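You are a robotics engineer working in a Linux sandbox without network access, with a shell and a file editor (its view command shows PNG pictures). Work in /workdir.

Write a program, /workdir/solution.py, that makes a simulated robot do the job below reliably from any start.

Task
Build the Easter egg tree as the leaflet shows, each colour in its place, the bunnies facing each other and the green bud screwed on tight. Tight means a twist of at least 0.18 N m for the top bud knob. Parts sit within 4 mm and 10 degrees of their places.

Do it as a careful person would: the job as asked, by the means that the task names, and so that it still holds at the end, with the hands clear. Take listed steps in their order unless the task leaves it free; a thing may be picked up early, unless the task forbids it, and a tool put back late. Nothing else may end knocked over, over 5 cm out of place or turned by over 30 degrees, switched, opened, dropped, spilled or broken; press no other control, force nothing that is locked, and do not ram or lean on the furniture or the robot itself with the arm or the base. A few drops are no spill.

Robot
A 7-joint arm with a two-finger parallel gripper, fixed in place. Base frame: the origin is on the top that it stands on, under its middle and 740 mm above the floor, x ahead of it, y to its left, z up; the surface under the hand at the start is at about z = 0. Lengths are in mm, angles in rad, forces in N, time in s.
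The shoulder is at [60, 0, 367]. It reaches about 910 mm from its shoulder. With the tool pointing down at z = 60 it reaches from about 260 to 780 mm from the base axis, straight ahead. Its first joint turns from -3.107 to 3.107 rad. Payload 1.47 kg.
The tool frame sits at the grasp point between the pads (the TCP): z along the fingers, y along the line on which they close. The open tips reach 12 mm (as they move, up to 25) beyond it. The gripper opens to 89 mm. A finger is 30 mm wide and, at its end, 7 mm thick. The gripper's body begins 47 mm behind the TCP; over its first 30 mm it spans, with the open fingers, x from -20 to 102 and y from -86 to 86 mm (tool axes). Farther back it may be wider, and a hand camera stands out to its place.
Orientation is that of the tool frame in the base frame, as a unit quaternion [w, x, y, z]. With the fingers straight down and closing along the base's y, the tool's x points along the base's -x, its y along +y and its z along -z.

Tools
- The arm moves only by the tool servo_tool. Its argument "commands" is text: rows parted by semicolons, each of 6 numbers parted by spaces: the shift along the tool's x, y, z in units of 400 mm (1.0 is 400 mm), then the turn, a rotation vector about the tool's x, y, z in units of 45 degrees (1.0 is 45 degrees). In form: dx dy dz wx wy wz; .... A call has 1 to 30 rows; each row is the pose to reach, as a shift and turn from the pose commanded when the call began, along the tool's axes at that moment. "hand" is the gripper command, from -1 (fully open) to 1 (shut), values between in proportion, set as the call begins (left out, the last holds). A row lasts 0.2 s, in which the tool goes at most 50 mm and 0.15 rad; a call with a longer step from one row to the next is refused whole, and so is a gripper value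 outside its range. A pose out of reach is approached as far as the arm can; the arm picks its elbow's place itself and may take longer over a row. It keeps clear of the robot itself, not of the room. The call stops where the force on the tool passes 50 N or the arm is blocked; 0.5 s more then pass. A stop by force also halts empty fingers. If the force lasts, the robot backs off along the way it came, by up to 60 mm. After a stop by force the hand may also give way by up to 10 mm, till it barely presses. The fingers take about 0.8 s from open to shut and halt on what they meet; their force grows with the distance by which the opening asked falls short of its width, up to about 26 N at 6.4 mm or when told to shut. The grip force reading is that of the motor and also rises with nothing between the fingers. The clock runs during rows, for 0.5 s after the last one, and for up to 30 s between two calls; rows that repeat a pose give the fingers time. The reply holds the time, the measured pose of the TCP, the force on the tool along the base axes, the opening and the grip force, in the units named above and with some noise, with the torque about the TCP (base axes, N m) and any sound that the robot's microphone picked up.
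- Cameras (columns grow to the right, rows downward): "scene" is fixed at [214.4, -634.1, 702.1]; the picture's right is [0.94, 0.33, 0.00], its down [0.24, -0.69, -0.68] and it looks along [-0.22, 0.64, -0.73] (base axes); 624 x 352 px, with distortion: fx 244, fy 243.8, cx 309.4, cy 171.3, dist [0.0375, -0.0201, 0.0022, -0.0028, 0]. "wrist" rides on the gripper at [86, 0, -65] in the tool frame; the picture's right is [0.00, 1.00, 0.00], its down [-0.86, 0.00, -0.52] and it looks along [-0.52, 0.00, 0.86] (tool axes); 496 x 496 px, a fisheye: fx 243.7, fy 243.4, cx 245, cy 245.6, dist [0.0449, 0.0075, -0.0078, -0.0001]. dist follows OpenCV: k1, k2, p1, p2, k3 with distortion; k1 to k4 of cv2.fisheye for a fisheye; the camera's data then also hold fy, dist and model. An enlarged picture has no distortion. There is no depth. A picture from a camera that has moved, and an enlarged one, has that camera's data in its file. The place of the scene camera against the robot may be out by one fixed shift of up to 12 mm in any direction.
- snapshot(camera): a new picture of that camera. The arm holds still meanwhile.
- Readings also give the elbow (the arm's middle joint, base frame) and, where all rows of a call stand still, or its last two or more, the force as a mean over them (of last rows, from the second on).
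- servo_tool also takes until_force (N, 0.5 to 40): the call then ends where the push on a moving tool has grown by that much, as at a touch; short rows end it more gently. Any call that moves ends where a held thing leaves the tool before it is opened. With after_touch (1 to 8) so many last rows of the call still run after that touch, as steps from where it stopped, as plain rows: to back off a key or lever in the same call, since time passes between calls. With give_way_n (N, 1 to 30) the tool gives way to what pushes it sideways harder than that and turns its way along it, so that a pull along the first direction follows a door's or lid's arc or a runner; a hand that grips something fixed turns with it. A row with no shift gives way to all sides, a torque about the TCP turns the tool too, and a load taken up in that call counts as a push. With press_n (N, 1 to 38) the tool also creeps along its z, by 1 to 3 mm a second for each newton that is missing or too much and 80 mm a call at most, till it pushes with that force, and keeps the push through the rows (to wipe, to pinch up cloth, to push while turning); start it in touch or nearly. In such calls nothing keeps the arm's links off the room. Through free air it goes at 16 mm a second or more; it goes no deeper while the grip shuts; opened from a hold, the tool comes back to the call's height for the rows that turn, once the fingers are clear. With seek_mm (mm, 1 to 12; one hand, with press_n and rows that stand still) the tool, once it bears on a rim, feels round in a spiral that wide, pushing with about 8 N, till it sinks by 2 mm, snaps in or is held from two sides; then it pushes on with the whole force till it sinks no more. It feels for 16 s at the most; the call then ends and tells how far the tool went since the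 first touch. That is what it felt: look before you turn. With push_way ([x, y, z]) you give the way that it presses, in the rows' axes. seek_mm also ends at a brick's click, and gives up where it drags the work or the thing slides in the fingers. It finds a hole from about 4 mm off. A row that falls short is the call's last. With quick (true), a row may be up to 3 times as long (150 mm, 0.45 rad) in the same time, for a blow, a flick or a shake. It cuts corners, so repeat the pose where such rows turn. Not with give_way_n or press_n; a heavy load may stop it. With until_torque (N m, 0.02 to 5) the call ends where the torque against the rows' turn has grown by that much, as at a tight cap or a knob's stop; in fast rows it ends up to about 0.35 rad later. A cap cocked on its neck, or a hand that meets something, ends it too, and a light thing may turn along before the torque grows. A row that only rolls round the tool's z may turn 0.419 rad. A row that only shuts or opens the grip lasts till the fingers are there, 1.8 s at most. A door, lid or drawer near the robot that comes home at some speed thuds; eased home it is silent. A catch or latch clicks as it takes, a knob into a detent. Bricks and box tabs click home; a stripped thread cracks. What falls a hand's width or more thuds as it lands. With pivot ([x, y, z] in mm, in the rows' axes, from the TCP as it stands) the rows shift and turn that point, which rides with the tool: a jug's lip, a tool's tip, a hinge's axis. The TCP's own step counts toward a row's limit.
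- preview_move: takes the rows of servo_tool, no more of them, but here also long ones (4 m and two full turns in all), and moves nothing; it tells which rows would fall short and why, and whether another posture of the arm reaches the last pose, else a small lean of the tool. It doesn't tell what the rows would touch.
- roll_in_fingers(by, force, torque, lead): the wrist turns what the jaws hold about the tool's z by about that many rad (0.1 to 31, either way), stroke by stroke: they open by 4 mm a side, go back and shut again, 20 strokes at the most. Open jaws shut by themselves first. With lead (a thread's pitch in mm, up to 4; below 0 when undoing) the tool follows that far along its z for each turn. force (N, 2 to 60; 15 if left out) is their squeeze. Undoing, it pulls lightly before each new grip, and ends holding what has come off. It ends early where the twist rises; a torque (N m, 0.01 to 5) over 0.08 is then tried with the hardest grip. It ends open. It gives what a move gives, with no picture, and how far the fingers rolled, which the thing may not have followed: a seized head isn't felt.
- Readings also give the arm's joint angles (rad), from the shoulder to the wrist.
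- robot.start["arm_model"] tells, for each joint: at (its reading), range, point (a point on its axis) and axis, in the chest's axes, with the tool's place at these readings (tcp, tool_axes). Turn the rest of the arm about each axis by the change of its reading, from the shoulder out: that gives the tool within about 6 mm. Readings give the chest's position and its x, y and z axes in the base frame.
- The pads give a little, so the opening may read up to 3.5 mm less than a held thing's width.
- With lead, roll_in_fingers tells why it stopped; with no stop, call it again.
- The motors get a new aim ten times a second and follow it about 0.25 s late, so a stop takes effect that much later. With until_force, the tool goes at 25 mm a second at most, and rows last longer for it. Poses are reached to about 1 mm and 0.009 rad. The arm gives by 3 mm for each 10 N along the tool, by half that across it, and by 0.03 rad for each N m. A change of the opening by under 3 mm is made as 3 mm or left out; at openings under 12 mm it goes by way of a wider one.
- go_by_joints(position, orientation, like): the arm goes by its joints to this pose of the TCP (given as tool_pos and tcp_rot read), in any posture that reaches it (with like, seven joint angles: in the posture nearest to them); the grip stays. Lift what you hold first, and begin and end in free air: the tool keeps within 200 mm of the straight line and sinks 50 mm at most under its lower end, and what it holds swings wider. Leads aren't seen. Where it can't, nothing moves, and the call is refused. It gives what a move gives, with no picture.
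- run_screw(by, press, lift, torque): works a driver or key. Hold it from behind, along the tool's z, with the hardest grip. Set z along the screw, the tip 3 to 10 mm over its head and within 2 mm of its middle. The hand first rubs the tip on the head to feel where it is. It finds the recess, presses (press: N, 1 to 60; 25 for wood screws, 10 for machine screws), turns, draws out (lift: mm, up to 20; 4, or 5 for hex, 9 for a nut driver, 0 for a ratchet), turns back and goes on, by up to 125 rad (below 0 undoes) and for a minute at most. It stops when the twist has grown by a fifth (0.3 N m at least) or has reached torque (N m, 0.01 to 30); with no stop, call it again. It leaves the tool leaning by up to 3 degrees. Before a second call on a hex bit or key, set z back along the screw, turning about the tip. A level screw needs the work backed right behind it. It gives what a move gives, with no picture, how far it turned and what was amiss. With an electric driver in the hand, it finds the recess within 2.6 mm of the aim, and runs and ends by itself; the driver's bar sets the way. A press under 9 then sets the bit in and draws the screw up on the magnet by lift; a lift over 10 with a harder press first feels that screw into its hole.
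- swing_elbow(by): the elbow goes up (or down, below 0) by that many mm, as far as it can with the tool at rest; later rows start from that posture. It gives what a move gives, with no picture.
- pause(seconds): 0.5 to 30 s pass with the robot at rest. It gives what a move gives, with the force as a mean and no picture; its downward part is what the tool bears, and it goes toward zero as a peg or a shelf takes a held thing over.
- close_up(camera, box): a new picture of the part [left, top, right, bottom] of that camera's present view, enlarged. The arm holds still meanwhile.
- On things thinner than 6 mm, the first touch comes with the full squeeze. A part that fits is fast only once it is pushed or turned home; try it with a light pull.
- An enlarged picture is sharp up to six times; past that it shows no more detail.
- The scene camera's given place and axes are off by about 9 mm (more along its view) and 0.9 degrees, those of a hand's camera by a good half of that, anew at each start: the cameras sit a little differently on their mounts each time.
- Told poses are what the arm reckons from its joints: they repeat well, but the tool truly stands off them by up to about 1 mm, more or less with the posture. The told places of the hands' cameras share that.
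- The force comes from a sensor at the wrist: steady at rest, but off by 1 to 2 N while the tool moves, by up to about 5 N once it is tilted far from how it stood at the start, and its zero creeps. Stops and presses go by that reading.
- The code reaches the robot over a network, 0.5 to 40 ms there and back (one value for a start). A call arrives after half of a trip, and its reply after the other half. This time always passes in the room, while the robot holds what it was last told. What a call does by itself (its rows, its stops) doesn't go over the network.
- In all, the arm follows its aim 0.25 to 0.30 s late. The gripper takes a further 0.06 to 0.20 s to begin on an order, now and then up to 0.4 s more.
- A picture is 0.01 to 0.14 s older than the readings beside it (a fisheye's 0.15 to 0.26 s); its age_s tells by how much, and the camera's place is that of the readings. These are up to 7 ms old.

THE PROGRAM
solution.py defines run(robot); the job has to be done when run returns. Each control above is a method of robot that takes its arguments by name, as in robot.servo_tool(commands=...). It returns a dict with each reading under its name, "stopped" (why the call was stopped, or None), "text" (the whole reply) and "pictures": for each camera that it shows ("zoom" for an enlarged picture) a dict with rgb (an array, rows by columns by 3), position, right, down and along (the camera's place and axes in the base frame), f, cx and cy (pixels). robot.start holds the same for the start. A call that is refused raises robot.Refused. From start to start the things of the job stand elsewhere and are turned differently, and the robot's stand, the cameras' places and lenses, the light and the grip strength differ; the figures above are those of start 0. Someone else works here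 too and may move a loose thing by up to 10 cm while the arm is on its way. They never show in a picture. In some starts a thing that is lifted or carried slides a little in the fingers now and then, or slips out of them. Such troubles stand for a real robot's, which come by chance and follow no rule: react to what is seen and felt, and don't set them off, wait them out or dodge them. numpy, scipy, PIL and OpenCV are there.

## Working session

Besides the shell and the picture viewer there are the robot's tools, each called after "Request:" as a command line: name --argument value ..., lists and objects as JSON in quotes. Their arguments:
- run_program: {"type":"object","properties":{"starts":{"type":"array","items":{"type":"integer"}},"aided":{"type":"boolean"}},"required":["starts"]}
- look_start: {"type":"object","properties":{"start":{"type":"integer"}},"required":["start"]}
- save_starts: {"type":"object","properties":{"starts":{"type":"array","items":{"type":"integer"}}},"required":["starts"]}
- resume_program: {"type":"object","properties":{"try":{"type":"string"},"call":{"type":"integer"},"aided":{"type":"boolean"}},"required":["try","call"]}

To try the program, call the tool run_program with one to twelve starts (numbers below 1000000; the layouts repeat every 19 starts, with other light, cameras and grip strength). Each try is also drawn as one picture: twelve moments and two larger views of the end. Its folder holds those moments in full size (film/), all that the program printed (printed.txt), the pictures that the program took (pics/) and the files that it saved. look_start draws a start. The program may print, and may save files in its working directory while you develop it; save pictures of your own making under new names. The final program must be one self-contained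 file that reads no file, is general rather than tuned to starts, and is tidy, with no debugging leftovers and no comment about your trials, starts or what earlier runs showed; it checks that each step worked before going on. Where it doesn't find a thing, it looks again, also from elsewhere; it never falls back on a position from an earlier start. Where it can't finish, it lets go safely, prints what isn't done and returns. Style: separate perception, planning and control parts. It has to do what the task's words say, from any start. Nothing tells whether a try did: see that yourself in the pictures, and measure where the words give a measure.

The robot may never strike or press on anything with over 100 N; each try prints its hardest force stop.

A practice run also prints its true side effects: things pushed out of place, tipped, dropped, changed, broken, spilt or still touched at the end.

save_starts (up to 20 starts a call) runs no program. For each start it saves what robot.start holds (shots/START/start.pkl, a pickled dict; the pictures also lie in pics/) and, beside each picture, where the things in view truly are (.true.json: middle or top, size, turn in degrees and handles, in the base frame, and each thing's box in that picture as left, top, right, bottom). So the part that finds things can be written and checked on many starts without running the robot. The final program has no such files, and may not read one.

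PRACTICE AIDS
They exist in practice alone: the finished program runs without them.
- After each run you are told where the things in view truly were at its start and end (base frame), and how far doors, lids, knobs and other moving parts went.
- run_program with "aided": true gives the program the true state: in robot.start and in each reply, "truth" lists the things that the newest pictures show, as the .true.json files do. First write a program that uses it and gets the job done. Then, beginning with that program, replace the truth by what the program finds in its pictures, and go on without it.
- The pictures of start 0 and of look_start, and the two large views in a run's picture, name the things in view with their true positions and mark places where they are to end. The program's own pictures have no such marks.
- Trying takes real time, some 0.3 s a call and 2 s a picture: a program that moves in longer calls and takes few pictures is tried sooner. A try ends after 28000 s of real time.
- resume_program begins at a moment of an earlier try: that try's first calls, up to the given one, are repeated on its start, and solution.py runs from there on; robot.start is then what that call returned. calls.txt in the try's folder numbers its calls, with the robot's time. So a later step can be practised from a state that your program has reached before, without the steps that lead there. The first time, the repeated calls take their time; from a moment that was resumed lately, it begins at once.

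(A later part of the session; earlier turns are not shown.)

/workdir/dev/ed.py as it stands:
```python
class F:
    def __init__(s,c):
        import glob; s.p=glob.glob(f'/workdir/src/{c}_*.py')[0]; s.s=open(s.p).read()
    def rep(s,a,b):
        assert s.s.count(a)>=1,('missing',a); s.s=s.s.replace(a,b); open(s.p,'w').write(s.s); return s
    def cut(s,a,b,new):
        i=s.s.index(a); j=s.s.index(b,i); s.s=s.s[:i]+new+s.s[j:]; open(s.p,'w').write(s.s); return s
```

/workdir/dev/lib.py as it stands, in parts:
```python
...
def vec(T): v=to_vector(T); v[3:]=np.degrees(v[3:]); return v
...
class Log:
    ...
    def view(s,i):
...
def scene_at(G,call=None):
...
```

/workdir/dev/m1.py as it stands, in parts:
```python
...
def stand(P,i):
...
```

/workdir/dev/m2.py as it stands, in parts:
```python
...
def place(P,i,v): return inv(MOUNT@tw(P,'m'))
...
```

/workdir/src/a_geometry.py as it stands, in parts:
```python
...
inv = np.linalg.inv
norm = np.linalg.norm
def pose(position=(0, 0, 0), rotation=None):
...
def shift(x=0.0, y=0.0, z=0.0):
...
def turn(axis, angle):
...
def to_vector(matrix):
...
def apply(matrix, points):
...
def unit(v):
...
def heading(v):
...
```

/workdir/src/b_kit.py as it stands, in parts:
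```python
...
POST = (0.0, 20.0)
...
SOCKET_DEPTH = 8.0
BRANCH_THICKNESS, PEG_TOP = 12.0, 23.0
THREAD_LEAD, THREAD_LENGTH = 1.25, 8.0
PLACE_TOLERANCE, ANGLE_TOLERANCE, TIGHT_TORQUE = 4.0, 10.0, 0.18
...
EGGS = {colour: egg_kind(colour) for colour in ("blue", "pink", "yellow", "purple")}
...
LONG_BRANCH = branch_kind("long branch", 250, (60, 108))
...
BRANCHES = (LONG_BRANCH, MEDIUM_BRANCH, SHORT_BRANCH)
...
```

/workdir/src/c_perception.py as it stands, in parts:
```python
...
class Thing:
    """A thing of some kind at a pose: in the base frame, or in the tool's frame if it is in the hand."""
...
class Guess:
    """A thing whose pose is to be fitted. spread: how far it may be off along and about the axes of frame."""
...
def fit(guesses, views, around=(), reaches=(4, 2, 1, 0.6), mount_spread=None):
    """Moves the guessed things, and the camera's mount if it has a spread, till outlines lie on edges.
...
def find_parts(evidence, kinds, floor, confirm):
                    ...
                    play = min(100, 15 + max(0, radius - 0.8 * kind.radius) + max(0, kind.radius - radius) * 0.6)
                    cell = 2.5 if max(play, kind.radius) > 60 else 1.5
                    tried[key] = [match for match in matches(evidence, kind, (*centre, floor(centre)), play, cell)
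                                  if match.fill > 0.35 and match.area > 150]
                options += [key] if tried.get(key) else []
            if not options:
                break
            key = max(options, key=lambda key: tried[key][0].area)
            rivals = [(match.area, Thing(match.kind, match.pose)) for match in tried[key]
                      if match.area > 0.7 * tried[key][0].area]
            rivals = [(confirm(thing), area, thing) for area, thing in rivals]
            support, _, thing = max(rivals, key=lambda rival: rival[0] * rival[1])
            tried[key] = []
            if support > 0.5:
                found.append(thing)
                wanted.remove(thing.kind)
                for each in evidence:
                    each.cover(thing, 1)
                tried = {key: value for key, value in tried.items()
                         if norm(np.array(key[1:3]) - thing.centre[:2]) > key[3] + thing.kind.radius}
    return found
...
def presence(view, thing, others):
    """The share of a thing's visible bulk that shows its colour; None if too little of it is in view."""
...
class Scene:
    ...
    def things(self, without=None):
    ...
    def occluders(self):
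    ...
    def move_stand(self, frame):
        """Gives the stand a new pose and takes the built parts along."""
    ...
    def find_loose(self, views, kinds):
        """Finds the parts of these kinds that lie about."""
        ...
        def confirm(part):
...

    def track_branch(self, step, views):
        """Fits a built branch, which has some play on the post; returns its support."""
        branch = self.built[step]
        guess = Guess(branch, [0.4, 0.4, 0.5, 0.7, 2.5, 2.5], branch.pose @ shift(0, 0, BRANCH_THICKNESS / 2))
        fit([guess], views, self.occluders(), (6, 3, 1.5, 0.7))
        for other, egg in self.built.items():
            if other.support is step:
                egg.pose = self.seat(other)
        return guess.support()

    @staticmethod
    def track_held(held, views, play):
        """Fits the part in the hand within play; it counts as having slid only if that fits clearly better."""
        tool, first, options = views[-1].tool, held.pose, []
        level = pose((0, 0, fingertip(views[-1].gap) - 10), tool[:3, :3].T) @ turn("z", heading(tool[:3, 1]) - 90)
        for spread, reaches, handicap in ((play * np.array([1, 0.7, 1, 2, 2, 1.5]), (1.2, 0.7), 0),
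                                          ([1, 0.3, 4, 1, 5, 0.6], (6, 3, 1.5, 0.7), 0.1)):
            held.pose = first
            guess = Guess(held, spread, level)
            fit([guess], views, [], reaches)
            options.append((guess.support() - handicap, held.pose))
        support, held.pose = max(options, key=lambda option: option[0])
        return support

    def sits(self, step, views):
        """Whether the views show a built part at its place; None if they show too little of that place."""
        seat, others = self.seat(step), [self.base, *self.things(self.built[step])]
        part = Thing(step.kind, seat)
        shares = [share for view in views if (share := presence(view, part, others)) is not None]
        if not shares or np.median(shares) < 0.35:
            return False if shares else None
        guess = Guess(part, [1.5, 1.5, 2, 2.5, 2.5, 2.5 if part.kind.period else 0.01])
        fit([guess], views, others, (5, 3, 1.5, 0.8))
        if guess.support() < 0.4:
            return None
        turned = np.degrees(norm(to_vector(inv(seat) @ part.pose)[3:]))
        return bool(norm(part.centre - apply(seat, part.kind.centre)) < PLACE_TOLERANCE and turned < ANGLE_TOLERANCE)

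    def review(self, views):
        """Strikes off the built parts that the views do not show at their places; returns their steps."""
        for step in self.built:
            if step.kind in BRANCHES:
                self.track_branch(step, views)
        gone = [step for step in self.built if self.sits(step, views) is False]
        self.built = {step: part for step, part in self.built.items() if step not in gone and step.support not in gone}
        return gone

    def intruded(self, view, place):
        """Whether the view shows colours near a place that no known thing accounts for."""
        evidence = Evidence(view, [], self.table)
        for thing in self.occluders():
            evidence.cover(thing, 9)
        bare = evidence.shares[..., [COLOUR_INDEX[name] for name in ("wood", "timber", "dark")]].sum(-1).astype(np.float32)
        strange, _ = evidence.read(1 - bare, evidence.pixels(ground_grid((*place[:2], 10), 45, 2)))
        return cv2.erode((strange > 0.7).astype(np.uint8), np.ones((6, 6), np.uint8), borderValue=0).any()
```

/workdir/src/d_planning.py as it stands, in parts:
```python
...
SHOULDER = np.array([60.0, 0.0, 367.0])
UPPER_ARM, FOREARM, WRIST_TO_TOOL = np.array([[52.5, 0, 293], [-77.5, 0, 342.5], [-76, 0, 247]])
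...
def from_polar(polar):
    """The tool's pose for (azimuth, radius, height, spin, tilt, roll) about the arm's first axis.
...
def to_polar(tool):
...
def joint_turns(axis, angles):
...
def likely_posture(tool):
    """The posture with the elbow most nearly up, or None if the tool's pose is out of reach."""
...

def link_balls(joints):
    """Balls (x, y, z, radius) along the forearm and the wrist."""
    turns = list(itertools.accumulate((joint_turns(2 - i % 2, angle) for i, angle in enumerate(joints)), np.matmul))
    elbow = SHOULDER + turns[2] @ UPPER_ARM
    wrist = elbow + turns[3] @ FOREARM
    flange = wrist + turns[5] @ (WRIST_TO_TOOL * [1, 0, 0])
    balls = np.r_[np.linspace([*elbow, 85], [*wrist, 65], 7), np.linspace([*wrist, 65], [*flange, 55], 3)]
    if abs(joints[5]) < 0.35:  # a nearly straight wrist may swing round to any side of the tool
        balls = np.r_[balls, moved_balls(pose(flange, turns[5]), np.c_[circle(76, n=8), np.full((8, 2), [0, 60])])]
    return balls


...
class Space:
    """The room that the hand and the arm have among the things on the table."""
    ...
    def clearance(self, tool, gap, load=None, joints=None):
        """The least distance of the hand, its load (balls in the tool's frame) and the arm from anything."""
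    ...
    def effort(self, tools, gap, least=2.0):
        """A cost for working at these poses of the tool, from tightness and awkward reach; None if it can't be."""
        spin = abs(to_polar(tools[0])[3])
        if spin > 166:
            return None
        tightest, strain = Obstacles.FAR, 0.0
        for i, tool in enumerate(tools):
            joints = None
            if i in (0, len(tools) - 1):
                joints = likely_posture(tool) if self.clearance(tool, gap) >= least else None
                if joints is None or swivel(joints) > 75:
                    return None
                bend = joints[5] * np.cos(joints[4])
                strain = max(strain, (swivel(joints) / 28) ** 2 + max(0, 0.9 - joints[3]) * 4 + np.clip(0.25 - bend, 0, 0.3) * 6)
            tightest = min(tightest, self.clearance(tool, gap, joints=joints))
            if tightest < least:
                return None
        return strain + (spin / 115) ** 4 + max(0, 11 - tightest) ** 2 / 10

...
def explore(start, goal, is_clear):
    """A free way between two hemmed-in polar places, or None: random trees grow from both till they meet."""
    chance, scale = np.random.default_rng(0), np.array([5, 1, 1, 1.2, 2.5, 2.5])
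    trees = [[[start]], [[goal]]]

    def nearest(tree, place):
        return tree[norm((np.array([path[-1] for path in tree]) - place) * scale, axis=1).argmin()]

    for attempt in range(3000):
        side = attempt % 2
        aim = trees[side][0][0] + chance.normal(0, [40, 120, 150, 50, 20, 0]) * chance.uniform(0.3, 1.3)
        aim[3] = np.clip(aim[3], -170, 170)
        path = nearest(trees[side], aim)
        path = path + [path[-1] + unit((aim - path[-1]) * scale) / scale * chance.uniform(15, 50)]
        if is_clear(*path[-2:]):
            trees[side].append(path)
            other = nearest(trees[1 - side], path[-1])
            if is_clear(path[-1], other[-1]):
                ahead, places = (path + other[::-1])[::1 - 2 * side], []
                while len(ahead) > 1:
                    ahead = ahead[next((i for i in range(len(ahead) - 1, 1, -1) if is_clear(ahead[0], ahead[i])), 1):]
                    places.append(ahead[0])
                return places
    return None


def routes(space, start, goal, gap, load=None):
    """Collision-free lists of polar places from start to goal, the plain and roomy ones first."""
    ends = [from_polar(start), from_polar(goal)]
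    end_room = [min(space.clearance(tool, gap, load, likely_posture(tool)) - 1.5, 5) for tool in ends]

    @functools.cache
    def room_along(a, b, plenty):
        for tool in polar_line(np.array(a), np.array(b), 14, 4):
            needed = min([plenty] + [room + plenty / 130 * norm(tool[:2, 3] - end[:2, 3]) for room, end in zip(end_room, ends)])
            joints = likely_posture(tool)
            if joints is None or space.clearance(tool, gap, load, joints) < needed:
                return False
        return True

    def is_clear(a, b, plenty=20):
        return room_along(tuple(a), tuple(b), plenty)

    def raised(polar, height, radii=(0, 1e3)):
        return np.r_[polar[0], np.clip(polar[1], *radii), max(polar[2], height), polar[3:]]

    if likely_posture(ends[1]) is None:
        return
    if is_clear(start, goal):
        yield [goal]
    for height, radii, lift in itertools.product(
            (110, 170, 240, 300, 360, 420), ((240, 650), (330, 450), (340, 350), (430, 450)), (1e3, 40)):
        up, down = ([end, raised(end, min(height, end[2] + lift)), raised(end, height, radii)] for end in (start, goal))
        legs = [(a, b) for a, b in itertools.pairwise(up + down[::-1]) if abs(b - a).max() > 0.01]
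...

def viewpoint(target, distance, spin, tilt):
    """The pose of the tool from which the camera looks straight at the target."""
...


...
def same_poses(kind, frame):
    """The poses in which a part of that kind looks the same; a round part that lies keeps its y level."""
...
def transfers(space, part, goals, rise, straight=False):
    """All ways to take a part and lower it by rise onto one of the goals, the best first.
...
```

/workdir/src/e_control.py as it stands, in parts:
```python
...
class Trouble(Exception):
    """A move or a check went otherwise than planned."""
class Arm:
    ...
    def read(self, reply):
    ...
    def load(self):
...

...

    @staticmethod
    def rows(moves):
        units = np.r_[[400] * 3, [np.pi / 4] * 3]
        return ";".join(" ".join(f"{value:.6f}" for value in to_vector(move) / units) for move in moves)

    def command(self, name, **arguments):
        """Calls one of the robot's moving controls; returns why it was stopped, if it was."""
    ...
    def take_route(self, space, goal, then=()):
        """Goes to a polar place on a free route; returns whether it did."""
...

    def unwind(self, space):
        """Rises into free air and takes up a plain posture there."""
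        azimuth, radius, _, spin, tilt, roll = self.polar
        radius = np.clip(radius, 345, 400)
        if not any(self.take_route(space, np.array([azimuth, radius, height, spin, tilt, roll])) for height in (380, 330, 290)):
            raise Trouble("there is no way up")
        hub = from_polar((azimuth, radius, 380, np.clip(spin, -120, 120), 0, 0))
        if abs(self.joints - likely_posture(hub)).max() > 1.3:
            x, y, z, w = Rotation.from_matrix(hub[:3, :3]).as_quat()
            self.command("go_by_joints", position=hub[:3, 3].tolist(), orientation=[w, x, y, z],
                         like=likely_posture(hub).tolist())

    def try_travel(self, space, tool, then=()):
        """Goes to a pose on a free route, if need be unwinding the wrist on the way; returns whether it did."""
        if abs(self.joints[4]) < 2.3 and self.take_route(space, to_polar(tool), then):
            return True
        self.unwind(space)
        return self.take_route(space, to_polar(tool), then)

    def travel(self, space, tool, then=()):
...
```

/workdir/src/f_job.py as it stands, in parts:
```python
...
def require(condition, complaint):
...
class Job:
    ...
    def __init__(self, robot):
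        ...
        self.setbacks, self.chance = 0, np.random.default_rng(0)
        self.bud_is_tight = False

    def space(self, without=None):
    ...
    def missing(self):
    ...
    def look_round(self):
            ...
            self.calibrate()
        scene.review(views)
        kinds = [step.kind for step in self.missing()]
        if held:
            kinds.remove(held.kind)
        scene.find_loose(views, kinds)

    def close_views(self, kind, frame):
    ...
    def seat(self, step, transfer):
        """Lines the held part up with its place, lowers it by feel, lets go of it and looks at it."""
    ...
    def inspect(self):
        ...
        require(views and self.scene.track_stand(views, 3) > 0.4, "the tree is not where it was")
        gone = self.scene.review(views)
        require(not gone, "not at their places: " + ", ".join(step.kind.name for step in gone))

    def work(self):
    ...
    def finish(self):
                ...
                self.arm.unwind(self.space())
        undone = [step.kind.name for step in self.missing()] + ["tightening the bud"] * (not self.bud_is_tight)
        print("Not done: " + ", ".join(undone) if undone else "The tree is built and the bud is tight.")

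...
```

View /workdir/tmp/a.png

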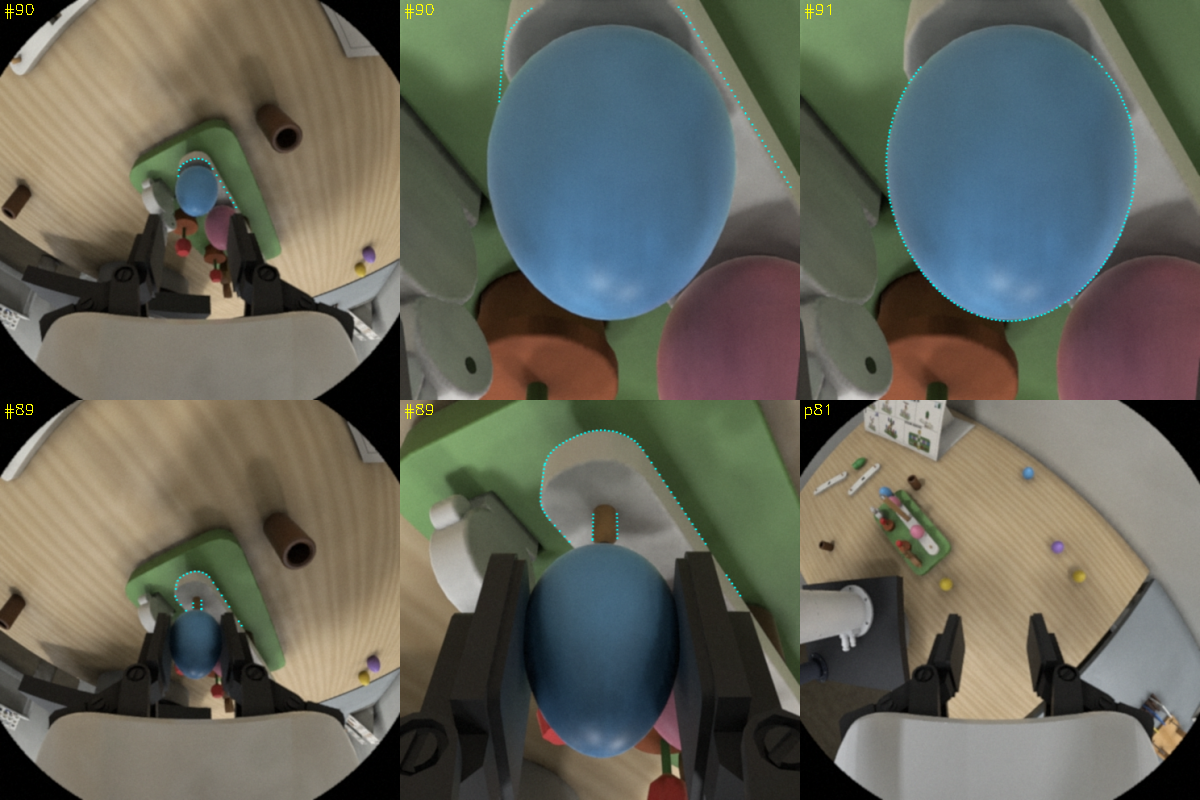

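```bash
cd /workdir && cat > tmp/d3.py <<'E'
exec(open('/workdir/dev/lib.py').read())
G=Log('032')
for c in G.calls[343:349]+G.calls[372:376]: print(c[0], c[1].get('commands','').count(';')+1, {k:v for k,v in c[2].items() if k in('text',)} if c[0]=='preview_move' else (c[2].get('tool_pos'),c[2].get('joint angles')))
s=scene_at(G,343); part=[t for t in s.loose if t.kind is EGGS['blue']][0]; st=[k for k in s.steps if k not in s.built][0]
for t in transfers(Space(s.things(part),s.table),part,same_poses(part.kind,s.seat(st)),41)[:5]: print('%.1f'%t.cost,to_polar(t.start@t.grasp),to_polar(t.goal@t.grasp))
E
python3 tmp/d3.py | cut -c1-420
```

```text
preview_move 1 {'text': 'every row is in reach'}
servo_tool 4 ([0.9, 344.7, 379.9], [0.456, -0.501, 0.771, 2.244, 0.775, 1.649, -2.297])
preview_move 11 {'text': 'would fall short: row 8, 9, 10, 11 (row 8: joint 7 at its end (1 is at the shoulder); short by 64.0 mm and 2.74 rad; another posture of the arm reaches the last pose)'}
preview_move 11 {'text': 'would fall short: row 8, 9, 10, 11 (row 8: joint 7 at its end (1 is at the shoulder); short by 64.0 mm and 2.74 rad; another posture of the arm reaches the last pose)'}
preview_move 11 {'text': 'would fall short: row 8, 9, 10, 11 (row 8: joint 7 at its end (1 is at the shoulder); short by 60.0 mm and 2.548 rad; another posture of the arm reaches the last pose)'}
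preview_move 11 {'text': 'would fall short: row 8, 9, 10, 11 (row 8: joint 7 at its end (1 is at the shoulder); short by 60.0 mm and 2.548 rad; another posture of the arm reaches the last pose)'}
servo_tool 4 ([0.9, 344.8, 380.9], [0.456, -0.501, 0.77, 2.243, 0.773, 1.651, -2.295])
preview_move 11 {'text': 'would fall short: row 8, 9, 10, 11 (row 8: joint 7 at its end (1 is at the shoulder); short by 60.0 mm and 2.548 rad; another posture of the arm reaches the last pose)'}
preview_move 11 {'text': 'would fall short: row 8, 9, 10, 11 (row 8: joint 7 at its end (1 is at the shoulder); short by 66.0 mm and 2.74 rad; another posture of the arm reaches the last pose)'}
preview_move 11 {'text': 'would fall short: row 8, 9, 10, 11 (row 8: joint 7 at its end (1 is at the shoulder); short by 66.0 mm and 2.74 rad; another posture of the arm reaches the last pose)'}
6.2 [-50.57 578.16  30.83  -9.46  38.05   0.06] [-55.43 247.24  91.32  95.4   35.93  -1.25]
6.3 [-50.78 578.09  30.83   5.75  38.06   0.04] [-55.43 247.24  91.32  95.4   35.93  -1.25]
6.8 [-50.98 578.57  30.83  20.97  38.07   0.02] [-55.43 247.24  91.32  95.4   35.93  -1.25]
7.1 [-50.81 575.14  28.83   5.77  50.06   0.05] [-56.13 247.54  89.44  96.49  47.92  -1.51]
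7.2 [-50.53 575.23  28.83  -9.53  50.05   0.07] [-56.13 247.54  89.44  96.49  47.92  -1.51]
```

```bash
cd /workdir && cat > tmp/e.py <<'E'
exec(open('/workdir/dev/ed.py').read())
F('e').rep('''        units = np.r_[[400] * 3, [np.pi / 4] * 3]
        return ";".join(" ".join(f"{value:.6f}" for value in to_vector(move) / units) for move in moves)
''','''        vectors = np.array([to_vector(move) for move in moves])
        for last, this in itertools.pairwise(vectors[:, 3:]):
            if norm(this - last) > np.pi:  # past half a turn, the turn goes on the same way
                this -= 2 * np.pi * unit(this)
        return ";".join(" ".join(f"{value:.6f}" for value in row) for row in vectors / np.repeat([400, np.pi / 4], 3))
''')
F('b').rep('BRANCH_THICKNESS, PEG_TOP = 12.0, 23.0','BRANCH_THICKNESS, PEG_TOP = 12.0, 23.0\nROCKING = 2.5  # how far a branch tips to either side on the post till the bud clamps it')
c=F('c')
c.cut('    def track_branch(','    @staticmethod\n    def track_held','''    def track_branch(self, step, views):
        """Fits a built branch, which may have tipped to either side on the post; returns its support."""
        branch, options = self.built[step], []
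        seat = self.seat(step)
        level = seat @ turn("z", heading((inv(seat) @ branch.pose)[:2, 0])) @ shift(0, 0, BRANCH_THICKNESS / 2)
        for angle in (0, -ROCKING, ROCKING):
            self.place_branch(step, level @ turn("y", angle) @ shift(0, 0, -BRANCH_THICKNESS / 2))
            guess = Guess(branch, [0.6, 0.6, 0.7, 0.8, 0.8, 2], level)
            fit([guess], views, self.occluders(), (4, 2, 1.2, 0.7))
            options.append((guess.support(), branch.pose))
        support, frame = max(options, key=lambda option: option[0])
        self.place_branch(step, frame)
        return support

    def place_branch(self, step, frame):
        """Gives a built branch a new pose and takes its eggs along."""
        self.built[step].pose = frame
        for other, egg in self.built.items():
            if other.support is step:
                egg.pose = self.seat(other)

''')
c.cut('    def sits(','    def intruded(','''    def sits(self, step, views):
        """Whether the views show a built part at its place; None if they show too little of that place."""
        seat, others = self.seat(step), [self.base, *self.things(self.built[step])]
        part = Thing(step.kind, seat)
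        shares = [share for view in views if (share := presence(view, part, others)) is not None]
        if not shares or np.median(shares) < 0.35:
            return False if shares else None
        guess = Guess(part, [1.5, 1.5, 3, 2.5, 2.5, 2.5 if part.kind.period else 0.01])
        fit([guess], views, others, (6, 3, 1.5, 0.8))
        if guess.support() < 0.4:
            return None
        miss = part.centre - apply(seat, part.kind.centre)
        if step.support:
            play = norm(step.seat[:2, 3] - POST) * np.radians(ROCKING)
            miss[2] = max(0, abs((inv(self.stand.pose @ step.seat) @ part.pose)[2, 3]) - play)
        return bool(norm(miss) < PLACE_TOLERANCE and np.degrees(norm(to_vector(inv(seat) @ part.pose)[3:])) < ANGLE_TOLERANCE)

    def doubts(self, views):
        """The built steps that the views do not show as done. What is on the post is proved by the part on top."""
        for step in self.built:
            if step.kind in BRANCHES:
                self.track_branch(step, views)
        topmost = [step for step in self.built if step.on_post][-1:]
        return [step for step in self.built if (not step.on_post or step in topmost) and self.sits(step, views) is False]

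''')
c.rep('''            rivals = [(match.area, Thing(match.kind, match.pose)) for match in tried[key]
                      if match.area > 0.7 * tried[key][0].area]
            rivals = [(confirm(thing), area, thing) for area, thing in rivals]
            support, _, thing = max(rivals, key=lambda rival: rival[0] * rival[1])
''','''            rivals = [(match.area, Thing(match.kind, match.pose)) for match in tried[key]
                      if match.area > 0.7 * tried[key][0].area]
            rivals = [(confirm(thing), area * (1 if thing.upright else 0.85), thing) for area, thing in rivals]
            support, _, thing = max(rivals, key=lambda rival: rival[0] * rival[1])
''')
f=F('f')
f.rep('''        scene.review(views)
        kinds = [step.kind for step in self.missing()]
        if held:
            kinds.remove(held.kind)
        scene.find_loose(views, kinds)
''','''        self.doubtful = scene.doubts(views)
        kinds = [step.kind for step in self.missing() + self.doubtful]
        if held:
            kinds.remove(held.kind)
        scene.find_loose(views, kinds)
        for step in self.doubtful:
            at_large = [part.kind for part in scene.loose + [held] * bool(held)].count(step.kind)
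            if at_large > [other.kind for other in self.missing()].count(step.kind):
                del scene.built[step]
''')
f.rep('''        gone = self.scene.review(views)
        require(not gone, "not at their places: " + ", ".join(step.kind.name for step in gone))
''','''        self.doubtful = self.scene.doubts(views)
        require(not self.doubtful, "not seen at their places: " + ", ".join(step.kind.name for step in self.doubtful))
''')
f.rep("        self.bud_is_tight = False\n","        self.doubtful, self.bud_is_tight = [], False\n")
f.rep('''        undone = [step.kind.name for step in self.missing()] + ["tightening the bud"] * (not self.bud_is_tight)
''','''        undone = [step.kind.name for step in self.steps if step in self.missing() + self.doubtful]
        undone += ["tightening the bud"] * (not self.bud_is_tight)
''')
E
python3 tmp/e.py; cat dev/t_find.py; cat > tmp/d4.py <<'E'
exec(open('/workdir/dev/lib.py').read())
G=Log('032'); s=scene_at(G,343); br=[k for k in s.steps if k.kind is LONG_BRANCH][0]
for n in (89,90,93):
    f=G.fits[n]; V=[G.view(i) for i,g in f['views']]; s.move_stand([G.thing(t) for t in f['around'] if t[0]=='stand'][0].pose)
    if n==89:
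        keep=s.built; s.built={k:v for k,v in keep.items() if k.kind is not EGGS['blue']}
        h=[G.thing(t) for t in f['around'] if t[2]]
        for v in V: v.hand=v.hand[:1]+h
    t0=time.time(); print(n,s.track_branch(br,V),vec(inv(s.seat(br))@s.built[br].pose),time.time()-t0)
    if n==89: s.built=keep
    if n==90: print(s.sits([k for k in s.built if k.kind is EGGS['blue']][0],V))
E
python3 tmp/d4.py
```

```text
exec(open('/workdir/dev/lib.py').read())
def scene_of(G):
    st=G.L['states'][min(G.L['states'])]; s=Scene(); s.table=Table(*st['table']); s.leaflet=Thing(LEAFLET,st['leaflet']); s.stand=Thing(STAND,st['stand']); G.cam.error=st['error']; return s
def survey_of(G): return [G.view(i) for i,_ in G.fits[0]['views']]
from truth import things as truth
def check(r,verbose=False):
    G=Log(r); s=scene_of(G); V=survey_of(G); t0=time.time(); sup={}
    loc=s.locate
    def spy(p,v,x):
        g=loc(p,v,x); sup[p]=g.support()
        if verbose: print('   ',p.kind.name,p.upright,p.centre,round(heading(p.pose[:2,0])),round(sup[p],2))
        return g
    s.locate=spy; s.find_loose(V,[x.kind for x in leaflet_steps()]); T=truth(int(glob.glob(f'/workdir/runs/{r}*')[0].split('start')[1])%19); o=[]
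    for p in s.loose:
        t=min(T,key=lambda t:norm(np.array(t['centre'][:2])-p.centre[:2])); d=p.centre[:2]-t['centre'][:2]
        dy=(heading(p.pose[:2,0])-t['yaw']+90)%p.kind.period-90 if p.kind.period and norm(d)<20 else 0
        if 2<norm(d)<20 or abs(dy)>3 or sup[p]<.8 or p.upright==(p.kind is BUD): o.append('%s%s %.0f,%.0f y%.0f s%.2f'%(p.kind.name,'' if p.upright else '(L)',*d,dy,sup[p]))
    print(r,len(s.loose),'%.0fs'%(time.time()-t0),'; '.join(o)); return G,s,V
if __name__=='__main__' and len(sys.argv)>1:
    for r in sys.argv[1:]: check(r)
89 0.9666666666666667 [ 0.14 -0.19  0.98 -0.34 -0.71  1.75] 0.5952968597412109
90 0.9818181818181818 [ 0.42 -0.51 -0.03 -0.42 -2.75  0.35] 0.27514219284057617
True
93 0.9797297297297297 [ 0.33  0.17  0.23  1.19 -2.24  0.35] 2.0547568798065186
```

```bash
cd /workdir && python3 dev/make.py resume 032 343; sed -n 492,494p runs/032_start1/calls.txt
```

```text
[1, 38, 73, 107, 148, 186, 223, 256, 343, 583, 693, 794, 894, 995, 1105, 1107]
492 606.0 s close_up
493 606.1 s close_up
494 628.1 s preview_move
```

Request:
resume_program --try "032_start1" --call 493

```text
start 1: the program ran to its end; ended at 658 s after 49 calls; force stops 0; side effects: et egg3 is still touched; picture: runs/033_start1/film.png
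truly, at the start (base frame, mm): tree stand middle [277.0, -117.0, 97.0], turned -141.0 degrees; short trunk sleeve middle [602.0, 40.0, 11.0], turned -49.0 degrees; long branch middle [431.0, 29.0, 12.0], turned -55.0 degrees; painted egg middle [-106.0, -401.0, 21.0], turned -71.0 degrees; painted egg middle [156.0, -345.0, 21.0], turned 44.0 degrees; painted egg middle [52.0, -387.0, 21.0], turned 47.0 degrees; painted egg middle [431.0, -454.0, 21.0], turned 109.0 degrees; long trunk sleeve middle [267.0, 194.0, 25.0], turned -43.0 degrees; medium branch middle [529.0, 256.0, 12.0], turned -80.0 degrees; painted egg middle [129.0, -571.0, 21.0], turned 62.0 degrees; painted egg middle [119.0, -224.0, 21.0], turned 82.0 degrees; long trunk sleeve middle [421.0, -126.0, 25.0], turned 14.0 degrees; short branch middle [494.0, 80.0, 12.0], turned -51.0 degrees; painted egg middle [207.0, -516.0, 21.0], turned 30.0 degrees; wooden bunny middle [235.0, -370.0, 38.0], turned -158.0 degrees; potted wooden tulip middle [366.0, -218.0, 31.0], turned -151.0 degrees
truly, at the end (base frame, mm): tree stand middle [277.0, -117.0, 97.0], turned -141.0 degrees; short trunk sleeve middle [289.0, -133.0, 34.0], turned 170.0 degrees; long branch middle [290.0, -132.0, 57.0], turned 40.0 degrees; painted egg middle [244.0, -170.0, 80.0], turned -137.0 degrees; painted egg middle [336.0, -94.0, 76.0], turned 144.0 degrees; painted egg middle [373.0, -63.0, 74.0], turned 146.0 degrees; painted egg middle [317.0, -314.0, 369.0], turned 108.0 degrees; long trunk sleeve middle [267.0, 194.0, 25.0], turned -43.0 degrees; medium branch middle [529.0, 256.0, 12.0], turned -80.0 degrees; painted egg middle [129.0, -571.0, 21.0], turned 62.0 degrees; painted egg middle [119.0, -224.0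, 21.0], turned 82.0 degrees; long trunk sleeve middle [421.0, -126.0, 25.0], turned 14.0 degrees; short branch middle [494.0, 80.0, 12.0], turned -51.0 degrees; painted egg middle [207.0, -516.0, 21.0], turned 30.0 degrees; wooden bunny middle [326.0, -33.0, 53.0], turned -141.0 degrees; potted wooden tulip middle [222.0, -117.0, 46.0], turned -173.0 degrees
Setback: a move was refused: it found no way there; nothing moved.
Setback: a move was refused: it found no way there; nothing moved.
Setback: a move was refused: it found no way there; nothing moved.
Setback: a move was refused: it found no way there; nothing moved.
Setback: a move was refused: it found no way there; nothing moved.
Setback: a move was refused: it found no way there; nothing moved.
Setback: a move was refused: it found no way there; nothing moved.
Setback: a move was refused: it found no way there; nothing moved.
Not done: blue egg, long sleeve, medium branch, yellow egg, yellow egg, long sleeve, short branch, bud, purple egg, purple egg, tightening the bud
40 calls 6 pics 26s (robot 16s)
```

```bash
cd /workdir && dev/n 033; cat > tmp/d3.py <<'E'
exec(open('/workdir/dev/lib.py').read())
G=Log(sys.argv[1])
for i,c in list(enumerate(G.calls))[int(sys.argv[2]):int(sys.argv[3])]:
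    r=c[2]
    if c[0]=='preview_move': print(i+1,'pv',c[1]['commands'].count(';')+1,r['text'][:200])
    elif 'tool_pos' in r:
        w,x,y,z=r['tcp_rot']; print(i+1,c[0][:5],c[1].get('commands','').count(';')+1,to_polar(pose(r['tool_pos'],Rotation.from_quat([x,y,z,w]).as_matrix())).round().astype(int),np.array(r['joint angles']),r['finger_gap'],r['contact_force'],r['stopped'] or '')
E
cp tmp/d3.py dev/calls.py; python3 dev/calls.py 033 1 42
```

```text
== 033_start1
[23] TROUBLE in command a move was refused: it found no way there; nothing moved
[25] TROUBLE in command a move was refused: it found no way there; nothing moved
[27] TROUBLE in command a move was refused: it found no way there; nothing moved
[29] TROUBLE in command a move was refused: it found no way there; nothing moved
[31] TROUBLE in command a move was refused: it found no way there; nothing moved
[33] TROUBLE in command a move was refused: it found no way there; nothing moved
[35] TROUBLE in command a move was refused: it found no way there; nothing moved
[37] TROUBLE in command a move was refused: it found no way there; nothing moved
[40] TROUBLE in command a move was refused: it found no way there; nothing moved
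2 pv 1 every row is in reach
3 servo 4 [100 350 380  90  31   0] [ 0.43 -0.51  0.79  2.24  0.78  1.66 -2.3 ] 41.9 [0.2, -0.4, 0.0] 
4 pv 11 every row is in reach
5 pv 7 every row is in reach
6 servo 3 [100 350 380  90  31   0] [ 0.43 -0.51  0.79  2.24  0.78  1.66 -2.3 ] 44.8 [0.3, -0.3, -0.1] 
7 pv 12 every row is in reach
8 servo 22 [ 42 381 328  42  39   0] [-0.14 -0.65  0.55  2.67  1.15  1.05 -1.73] 44.8 [0.8, -0.2, 0.0] 
9 servo 22 [-24 481 140  14  38   0] [-0.55  0.3   0.16  2.31  2.43  0.15 -2.63] 44.8 [0.0, -0.5, 0.0] 
10 servo 17 [-50 565  95 -10  38   0] [-0.29  0.73 -0.49  1.92  2.71  0.06 -2.22] 44.8 [-0.3, -0.3, -0.1] 
13 servo 4 [-50 567  84 -10  38   1] [-0.3   0.75 -0.48  1.92  2.71  0.09 -2.21] 44.8 [-0.1, -0.2, -0.3] 
14 servo 4 [-50 567  84  -9  38   0] [-0.29  0.76 -0.5   1.92  2.71  0.1  -2.22] 44.8 [-0.3, -0.4, 0.0] 
15 servo 4 [-50 567  84 -10  38   0] [-0.31  0.76 -0.48  1.91  2.69  0.07 -2.2 ] 44.8 [0.0, -0.2, -0.1] 
16 servo 4 [-50 567  84  -9  38   0] [-0.28  0.76 -0.5   1.92  2.71  0.1  -2.21] 44.8 [-0.2, -0.4, -0.2] 
17 servo 13 [-51 578  33 -10  38   0] [-0.3   0.92 -0.5   1.83  2.73  0.16 -2.15] 44.8 [-0.3, -0.1, -0.1] 
19 servo 3 [-51 578  33 -10  38   0] [-0.3   0.92 -0.49  1.82  2.72  0.14 -2.15] 31.7 [-0.4, -0.4, -0.2] 
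20 servo 10 [-50 570  71 -10  38   0] [-0.3   0.8  -0.49  1.89  2.69  0.1  -2.17] 31.7 [-0.1, -0.4, -0.4] 
22 pv 3 every row is in reach
23 servo 15 [-51 398 380 -10  38   0] [ 2.05  0.32 -2.86  2.22  3.02 -0.59 -2.81] 31.7 [-0.2, -0.5, -0.3] 
24 pv 1 every row is in reach
25 servo 4 [-51 398 380 -10  38   0] [ 2.05  0.32 -2.86  2.22  3.02 -0.59 -2.81] 31.7 [-0.1, -0.4, -0.3] 
26 pv 1 every row is in reach
27 servo 4 [-51 397 380 -10  38   0] [ 2.1   0.31 -2.9   2.22  2.98 -0.59 -2.77] 31.7 [0.0, -0.6, -0.3] 
28 pv 1 every row is in reach
29 servo 4 [-51 397 380 -10  38   0] [ 2.1   0.31 -2.9   2.22  2.98 -0.59 -2.77] 31.7 [-0.1, -0.5, -0.3] 
30 pv 1 every row is in reach
31 servo 4 [-51 398 379 -10  38   0] [ 2.1   0.31 -2.9   2.23  2.98 -0.59 -2.77] 31.7 [-0.2, -0.1, -0.3] 
32 pv 1 every row is in reach
33 servo 4 [-51 398 380 -10  38   0] [ 2.1   0.31 -2.9   2.22  2.98 -0.59 -2.77] 31.7 [0.0, -0.4, -0.4] 
34 pv 1 every row is in reach
35 servo 4 [-51 398 380 -10  38   0] [ 2.1   0.31 -2.9   2.22  2.98 -0.59 -2.77] 31.7 [-0.1, -0.3, -0.2] 
36 pv 1 every row is in reach
37 servo 4 [-51 398 380 -10  38   0] [ 2.1   0.32 -2.9   2.22  2.98 -0.59 -2.77] 31.7 [-0.1, -0.3, -0.2] 
39 pv 1 every row is in reach
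40 servo 4 [-51 398 380 -10  38   0] [ 2.1   0.32 -2.9   2.22  2.98 -0.59 -2.77] 31.7 [-0.1, -0.3, -0.2] 
```

```bash
cd /workdir && cat > tmp/e.py <<'E'
exec(open('/workdir/dev/ed.py').read())
d=F('d')
d.cut('def link_balls(','    balls = np.r_[np.linspace([*elbow, 85]','''def skeleton(joints):
    """The turns of all links, and the places of the elbow and the wrist."""
    turns = list(itertools.accumulate((joint_turns(2 - i % 2, angle) for i, angle in enumerate(joints)), np.matmul))
    elbow = SHOULDER + turns[2] @ UPPER_ARM
    return turns, elbow, elbow + turns[3] @ FOREARM


def tool_at(joints):
    turns, _, wrist = skeleton(joints)
    return pose(wrist + turns[5] @ WRIST_TO_TOOL, turns[6] * [-1, -1, 1])


def link_balls(joints):
    """Balls (x, y, z, radius) along the forearm and the wrist."""
    turns, elbow, wrist = skeleton(joints)
    flange = wrist + turns[5] @ (WRIST_TO_TOOL * [1, 0, 0])
''')
E
python3 tmp/e.py; cat > tmp/d5.py <<'E'
exec(open('/workdir/dev/lib.py').read())
G=Log('033'); s=scene_at(G); sp=Space(s.things(),s.table)
q=np.array([2.1,0.32,-2.9,2.22,2.98,-0.59,-2.77]); print(to_polar(tool_at(q)))
for tilt in (0,38):
  g=likely_posture(from_polar((-51,398,380,-10,tilt,0))); print(g)
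  for j in np.linspace(q,g,9): T=tool_at(j); print(to_polar(T).round(), round(sp.clearance(T,32,None,j)))
E
python3 tmp/d5.py
```

```text
[-51.   398.39 383.18  -9.36  38.32  -0.04]
[-0.77 -0.27 -0.1   2.17 -0.03  1.24  0.2 ]
[-51. 398. 383.  -9.  38.  -0.] 55
[-57. 469. 391.  -2.  50.  -7.] 55
[-56. 532. 392.  -0.  56.  -3.] 55
[-52. 573. 381.  -7.  56.  12.] 32
[-47. 586. 371. -14.  48.  28.] 16
[-43. 567. 371. -15.  36.  36.] 16
[-40. 521. 374. -12.  23.  34.] 34
[-42. 459. 373.  -9.   9.  22.] 55
[-51. 398. 380. -10.   0.  -0.] 55
[-0.88 -0.7   0.02  2.77 -0.26  0.44  0.4 ]
[-51. 398. 383.  -9.  38.  -0.] 55
[-60. 428. 333.   1.  39. -11.] 55
[-63. 459. 287.   3.  39. -10.] 55
[-61. 479. 252.  -3.  38.   2.] 55
[-56. 490. 251. -13.  36.  17.] 55
[-50. 490. 291. -20.  34.  30.] 55
[-47. 471. 345. -22.  34.  32.] 55
[-46. 436. 379. -18.  36.  22.] 30
[-51. 398. 380. -10.  38.  -0.] -17
```

```bash
cd /workdir && cat > tmp/e.py <<'E'
exec(open('/workdir/dev/ed.py').read())
d=F('d')
d.rep('''    ends = [from_polar(start), from_polar(goal)]
    end_room = [min(space.clearance(tool, gap, load, likely_posture(tool)) - 1.5, 5) for tool in ends]
''','''    ends = [from_polar(start), from_polar(goal)]
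    end_room = [min(space.clearance(tool, gap, load, likely_posture(tool)) - 1.5, 5) for tool in ends]
    if likely_posture(ends[1]) is None or end_room[1] < -2:
        return
''').rep('''    if likely_posture(ends[1]) is None:
        return
    if is_clear''','''    if is_clear''')
d.rep('def viewpoint(','''def unwinding_ways(space, joints, gap, load=None):
    """Chains of postures in free air from a wound-up posture to a plain one, the roomiest first."""
    azimuth, _, _, spin, _, _ = to_polar(tool_at(joints))
    found = []
    for share, radius, height, fold in itertools.product((1, 0.6, 0.2), (345, 420), (380, 450), (0, 0.3, -0.3)):
        plain = likely_posture(from_polar((share * azimuth, radius, height, np.clip(spin, -120, 120), 0, 0)))
        chain = np.linspace(joints, plain, 21)
        chain[:, 3] += fold * np.sin(np.linspace(0, np.pi, 21))
        room = min(space.clearance(tool_at(posture), gap, load, posture) for posture in chain[2:])
        if room > 10:
            found.append((min(room, 40) + share - abs(fold), chain[4::4]))
    return [chain for _, chain in sorted(found, key=lambda way: -way[0])]


def viewpoint(''')
d.rep('np.clip(0.25 - bend, 0, 0.3) * 6','np.clip(0.25 - bend, 0, 0.3) * 12')
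e=F('e')
e.cut('    def unwind(','    def try_travel','''    def unwind(self, space):
        """Rises into free air and, if the arm has wound itself up, takes it by its joints to a plain posture."""
        azimuth, radius, _, spin, tilt, _ = self.polar
        hubs = [(azimuth, np.clip(radius, 345, 400), 380, spin, np.clip(tilt, -10, 31), 0),
                (azimuth, 400, 340, np.clip(spin, -120, 120), 0, 0), (azimuth, 450, 330, spin, tilt, 0),
                (0.7 * azimuth, 400, 380, spin / 2, tilt / 2, 0)]
        if not any(self.take_route(space, np.array(hub)) for hub in hubs) and self.tool[2, 3] < 280:
            raise Trouble("there is no way up")
        for attempt in range(4):
            if abs(self.joints[[2, 4]]).max() < 1.3:
                return
            with contextlib.suppress(Trouble):
                for chain in unwinding_ways(space, self.joints, self.gap, self.load)[attempt:attempt + 1]:
                    for joints in chain:
                        tool = tool_at(joints)
                        x, y, z, w = Rotation.from_matrix(tool[:3, :3]).as_quat()
                        self.command("go_by_joints", position=tool[:3, 3].tolist(), orientation=[w, x, y, z], like=joints.tolist())

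''')
E
python3 tmp/e.py; cat > tmp/d5.py <<'E'
exec(open('/workdir/dev/lib.py').read())
G=Log('033'); s=scene_at(G); sp=Space(s.things(),s.table)
q=np.array([2.1,0.32,-2.9,2.22,2.98,-0.59,-2.77]); t0=time.time(); W=unwinding_ways(sp,q,32); print(len(W),time.time()-t0); print(W[0])
E
python3 tmp/d5.py;  python3 dev/make.py resume 032 343
```

```text
17 0.37830328941345215
[[ 1.52  0.16 -2.34  2.42  2.38 -0.22 -2.18]
 [ 0.94  0.01 -1.77  2.55  1.77  0.16 -1.58]
 [ 0.37 -0.15 -1.21  2.57  1.17  0.53 -0.99]
 [-0.21 -0.3  -0.65  2.48  0.57  0.9  -0.39]
 [-0.79 -0.46 -0.08  2.32 -0.04  1.27  0.2 ]]
[1, 38, 73, 107, 148, 186, 223, 256, 343, 583, 693, 794, 894, 995, 1105, 1107]
```

Request:
resume_program --try "032_start1" --call 493

```text
start 1: the program ran to its end; ended at 1764 s after 1015 calls; force stops 0; side effects: none; picture: runs/034_start1/film.png
truly, at the start (base frame, mm): tree stand middle [277.0, -117.0, 97.0], turned -141.0 degrees; short trunk sleeve middle [602.0, 40.0, 11.0], turned -49.0 degrees; long branch middle [431.0, 29.0, 12.0], turned -55.0 degrees; painted egg middle [-106.0, -401.0, 21.0], turned -71.0 degrees; painted egg middle [156.0, -345.0, 21.0], turned 44.0 degrees; painted egg middle [52.0, -387.0, 21.0], turned 47.0 degrees; painted egg middle [431.0, -454.0, 21.0], turned 109.0 degrees; long trunk sleeve middle [267.0, 194.0, 25.0], turned -43.0 degrees; medium branch middle [529.0, 256.0, 12.0], turned -80.0 degrees; painted egg middle [129.0, -571.0, 21.0], turned 62.0 degrees; painted egg middle [119.0, -224.0, 21.0], turned 82.0 degrees; long trunk sleeve middle [421.0, -126.0, 25.0], turned 14.0 degrees; short branch middle [494.0, 80.0, 12.0], turned -51.0 degrees; painted egg middle [207.0, -516.0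, 21.0], turned 30.0 degrees; wooden bunny middle [235.0, -370.0, 38.0], turned -158.0 degrees; potted wooden tulip middle [366.0, -218.0, 31.0], turned -151.0 degrees
truly, at the end (base frame, mm): tree stand middle [277.0, -117.0, 97.0], turned -141.0 degrees; short trunk sleeve middle [289.0, -133.0, 34.0], turned 170.0 degrees; long branch middle [290.0, -132.0, 56.0], turned 39.0 degrees; painted egg middle [243.0, -169.0, 77.0], turned -138.0 degrees; painted egg middle [336.0, -95.0, 77.0], turned 143.0 degrees; painted egg middle [373.0, -64.0, 77.0], turned 146.0 degrees; painted egg middle [205.0, -200.0, 77.0], turned 148.0 degrees; long trunk sleeve middle [290.0, -132.0, 82.0], turned -139.0 degrees; medium branch middle [290.0, -132.0, 118.0], turned 129.0 degrees; painted egg middle [246.0, -78.0, 139.0], turned 102.0 degrees; painted egg middle [333.0, -187.0, 139.0], turned 120.0 degrees; long trunk sleeve middle [290.0, -133.0, 144.0], turned 2.0 degrees; short branch middle [290.0, -132.0, 180.0], turned 39.0 degrees; painted egg middle [-108.0, -175.0, 21.0], turned 127.0 degrees; painted egg middle [207.0, -516.0, 21.0], turned 30.0 degrees; wooden bunny middle [326.0, -33.0, 53.0], turned -141.0 degrees
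Setback: there is no free route.
Setback: a move was stopped: stopped in row 10: the held thing left the tool; the commanded pose is now the measured one.
Setback: no bud is to be seen.
Setback: a move fell short.
Setback: the bud has shifted in the hand.
Setback: a move was stopped: stopped in row 12: the held thing left the tool; the commanded pose is now the measured one.
Setback: no bud is to be seen.
Setback: there is no free route.
Not done: bud, purple egg, purple egg, tightening the bud
1015 calls 408 pics 750s (robot 486s)
```

```bash
cd /workdir && dev/n 034 | grep -v 'track_branch'; python3 -c "
import pickle;print(sorted(pickle.load(open('runs/034_start1/log.pkl','rb'))['states']))"
```

```text
== 034_start1
[224] feel 7 True [ 292.9 -134.7  159.6] [0.  0.  0.9] !
[266] plan none of 0
[290] PUT DOWN bud
[310] TROUBLE in build there is no free route
[320] ODD ['heard: thud, thud']
[320] TROUBLE in look_round a move was stopped: stopped in row 10: the held thing left the tool; the commanded pose is now the measured one
[408] LOOKED mount [ 0.5  6.4 -5.3 -0.3  0.4  0.4] found 2 of 3 []
[409] TROUBLE in build no bud is to be seen
[498] LOOKED mount [ 0.5  6.4 -5.3 -0.3  0.4  0.4] found 3 of 3 ['bud']
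[500] plan none of 0
[508] ODD ['out of reach, approached as far as the arm can: row 9 (row 9: joint 6 at its end (1 is at the shoulder); short by 4.0 mm and 0.052 rad)']
[508] TROUBLE in take a move fell short
[601] LOOKED mount [ 0.5  6.4 -5.3 -0.3  0.4  0.4] found 3 of 3 ['bud']
[603] plan none of 0
[629] PUT DOWN bud
[653]  #212 track_held bud [ 0.  0.  0.  0. -0. -0.] s0.23 !
[653] SLID bud 5.0 mm 8.2 deg s0.39
[654] TROUBLE in build the bud has shifted in the hand
[743] LOOKED mount [ 0.5  6.4 -5.3 -0.3  0.4  0.4] found 2 of 3 []
[744]  #242 track_held bud [ 0.  0. -0. -0. -0.  0.] s0.11 !
[744] SLID bud 3.9 mm 9.8 deg s0.30
[748]  #244 track_held bud [ 0. -0.  0. -0. -0. -0.] s0.40 !
[748] SLID bud 8.5 mm 7.6 deg s0.77
[752] PUT DOWN bud
[777] ODD ['heard: thud']
[777] TROUBLE in build a move was stopped: stopped in row 12: the held thing left the tool; the commanded pose is now the measured one
[866] LOOKED mount [ 0.5  6.4 -5.3 -0.3  0.4  0.4] found 2 of 3 []
[867] TROUBLE in build no bud is to be seen
[960] LOOKED mount [ 0.5  6.4 -5.3 -0.3  0.4  0.4] found 3 of 3 ['bud']
[962] plan none of 0
[984] SLID bud 0.6 mm 3.6 deg s0.90
[988] PUT DOWN bud
[1005] TROUBLE in build there is no free route
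[1013] PUT DOWN bud
[1, 38, 77, 116, 153, 190, 228, 264, 290, 408, 498, 601, 629, 743, 752, 866, 960, 988, 1013, 1015]
```

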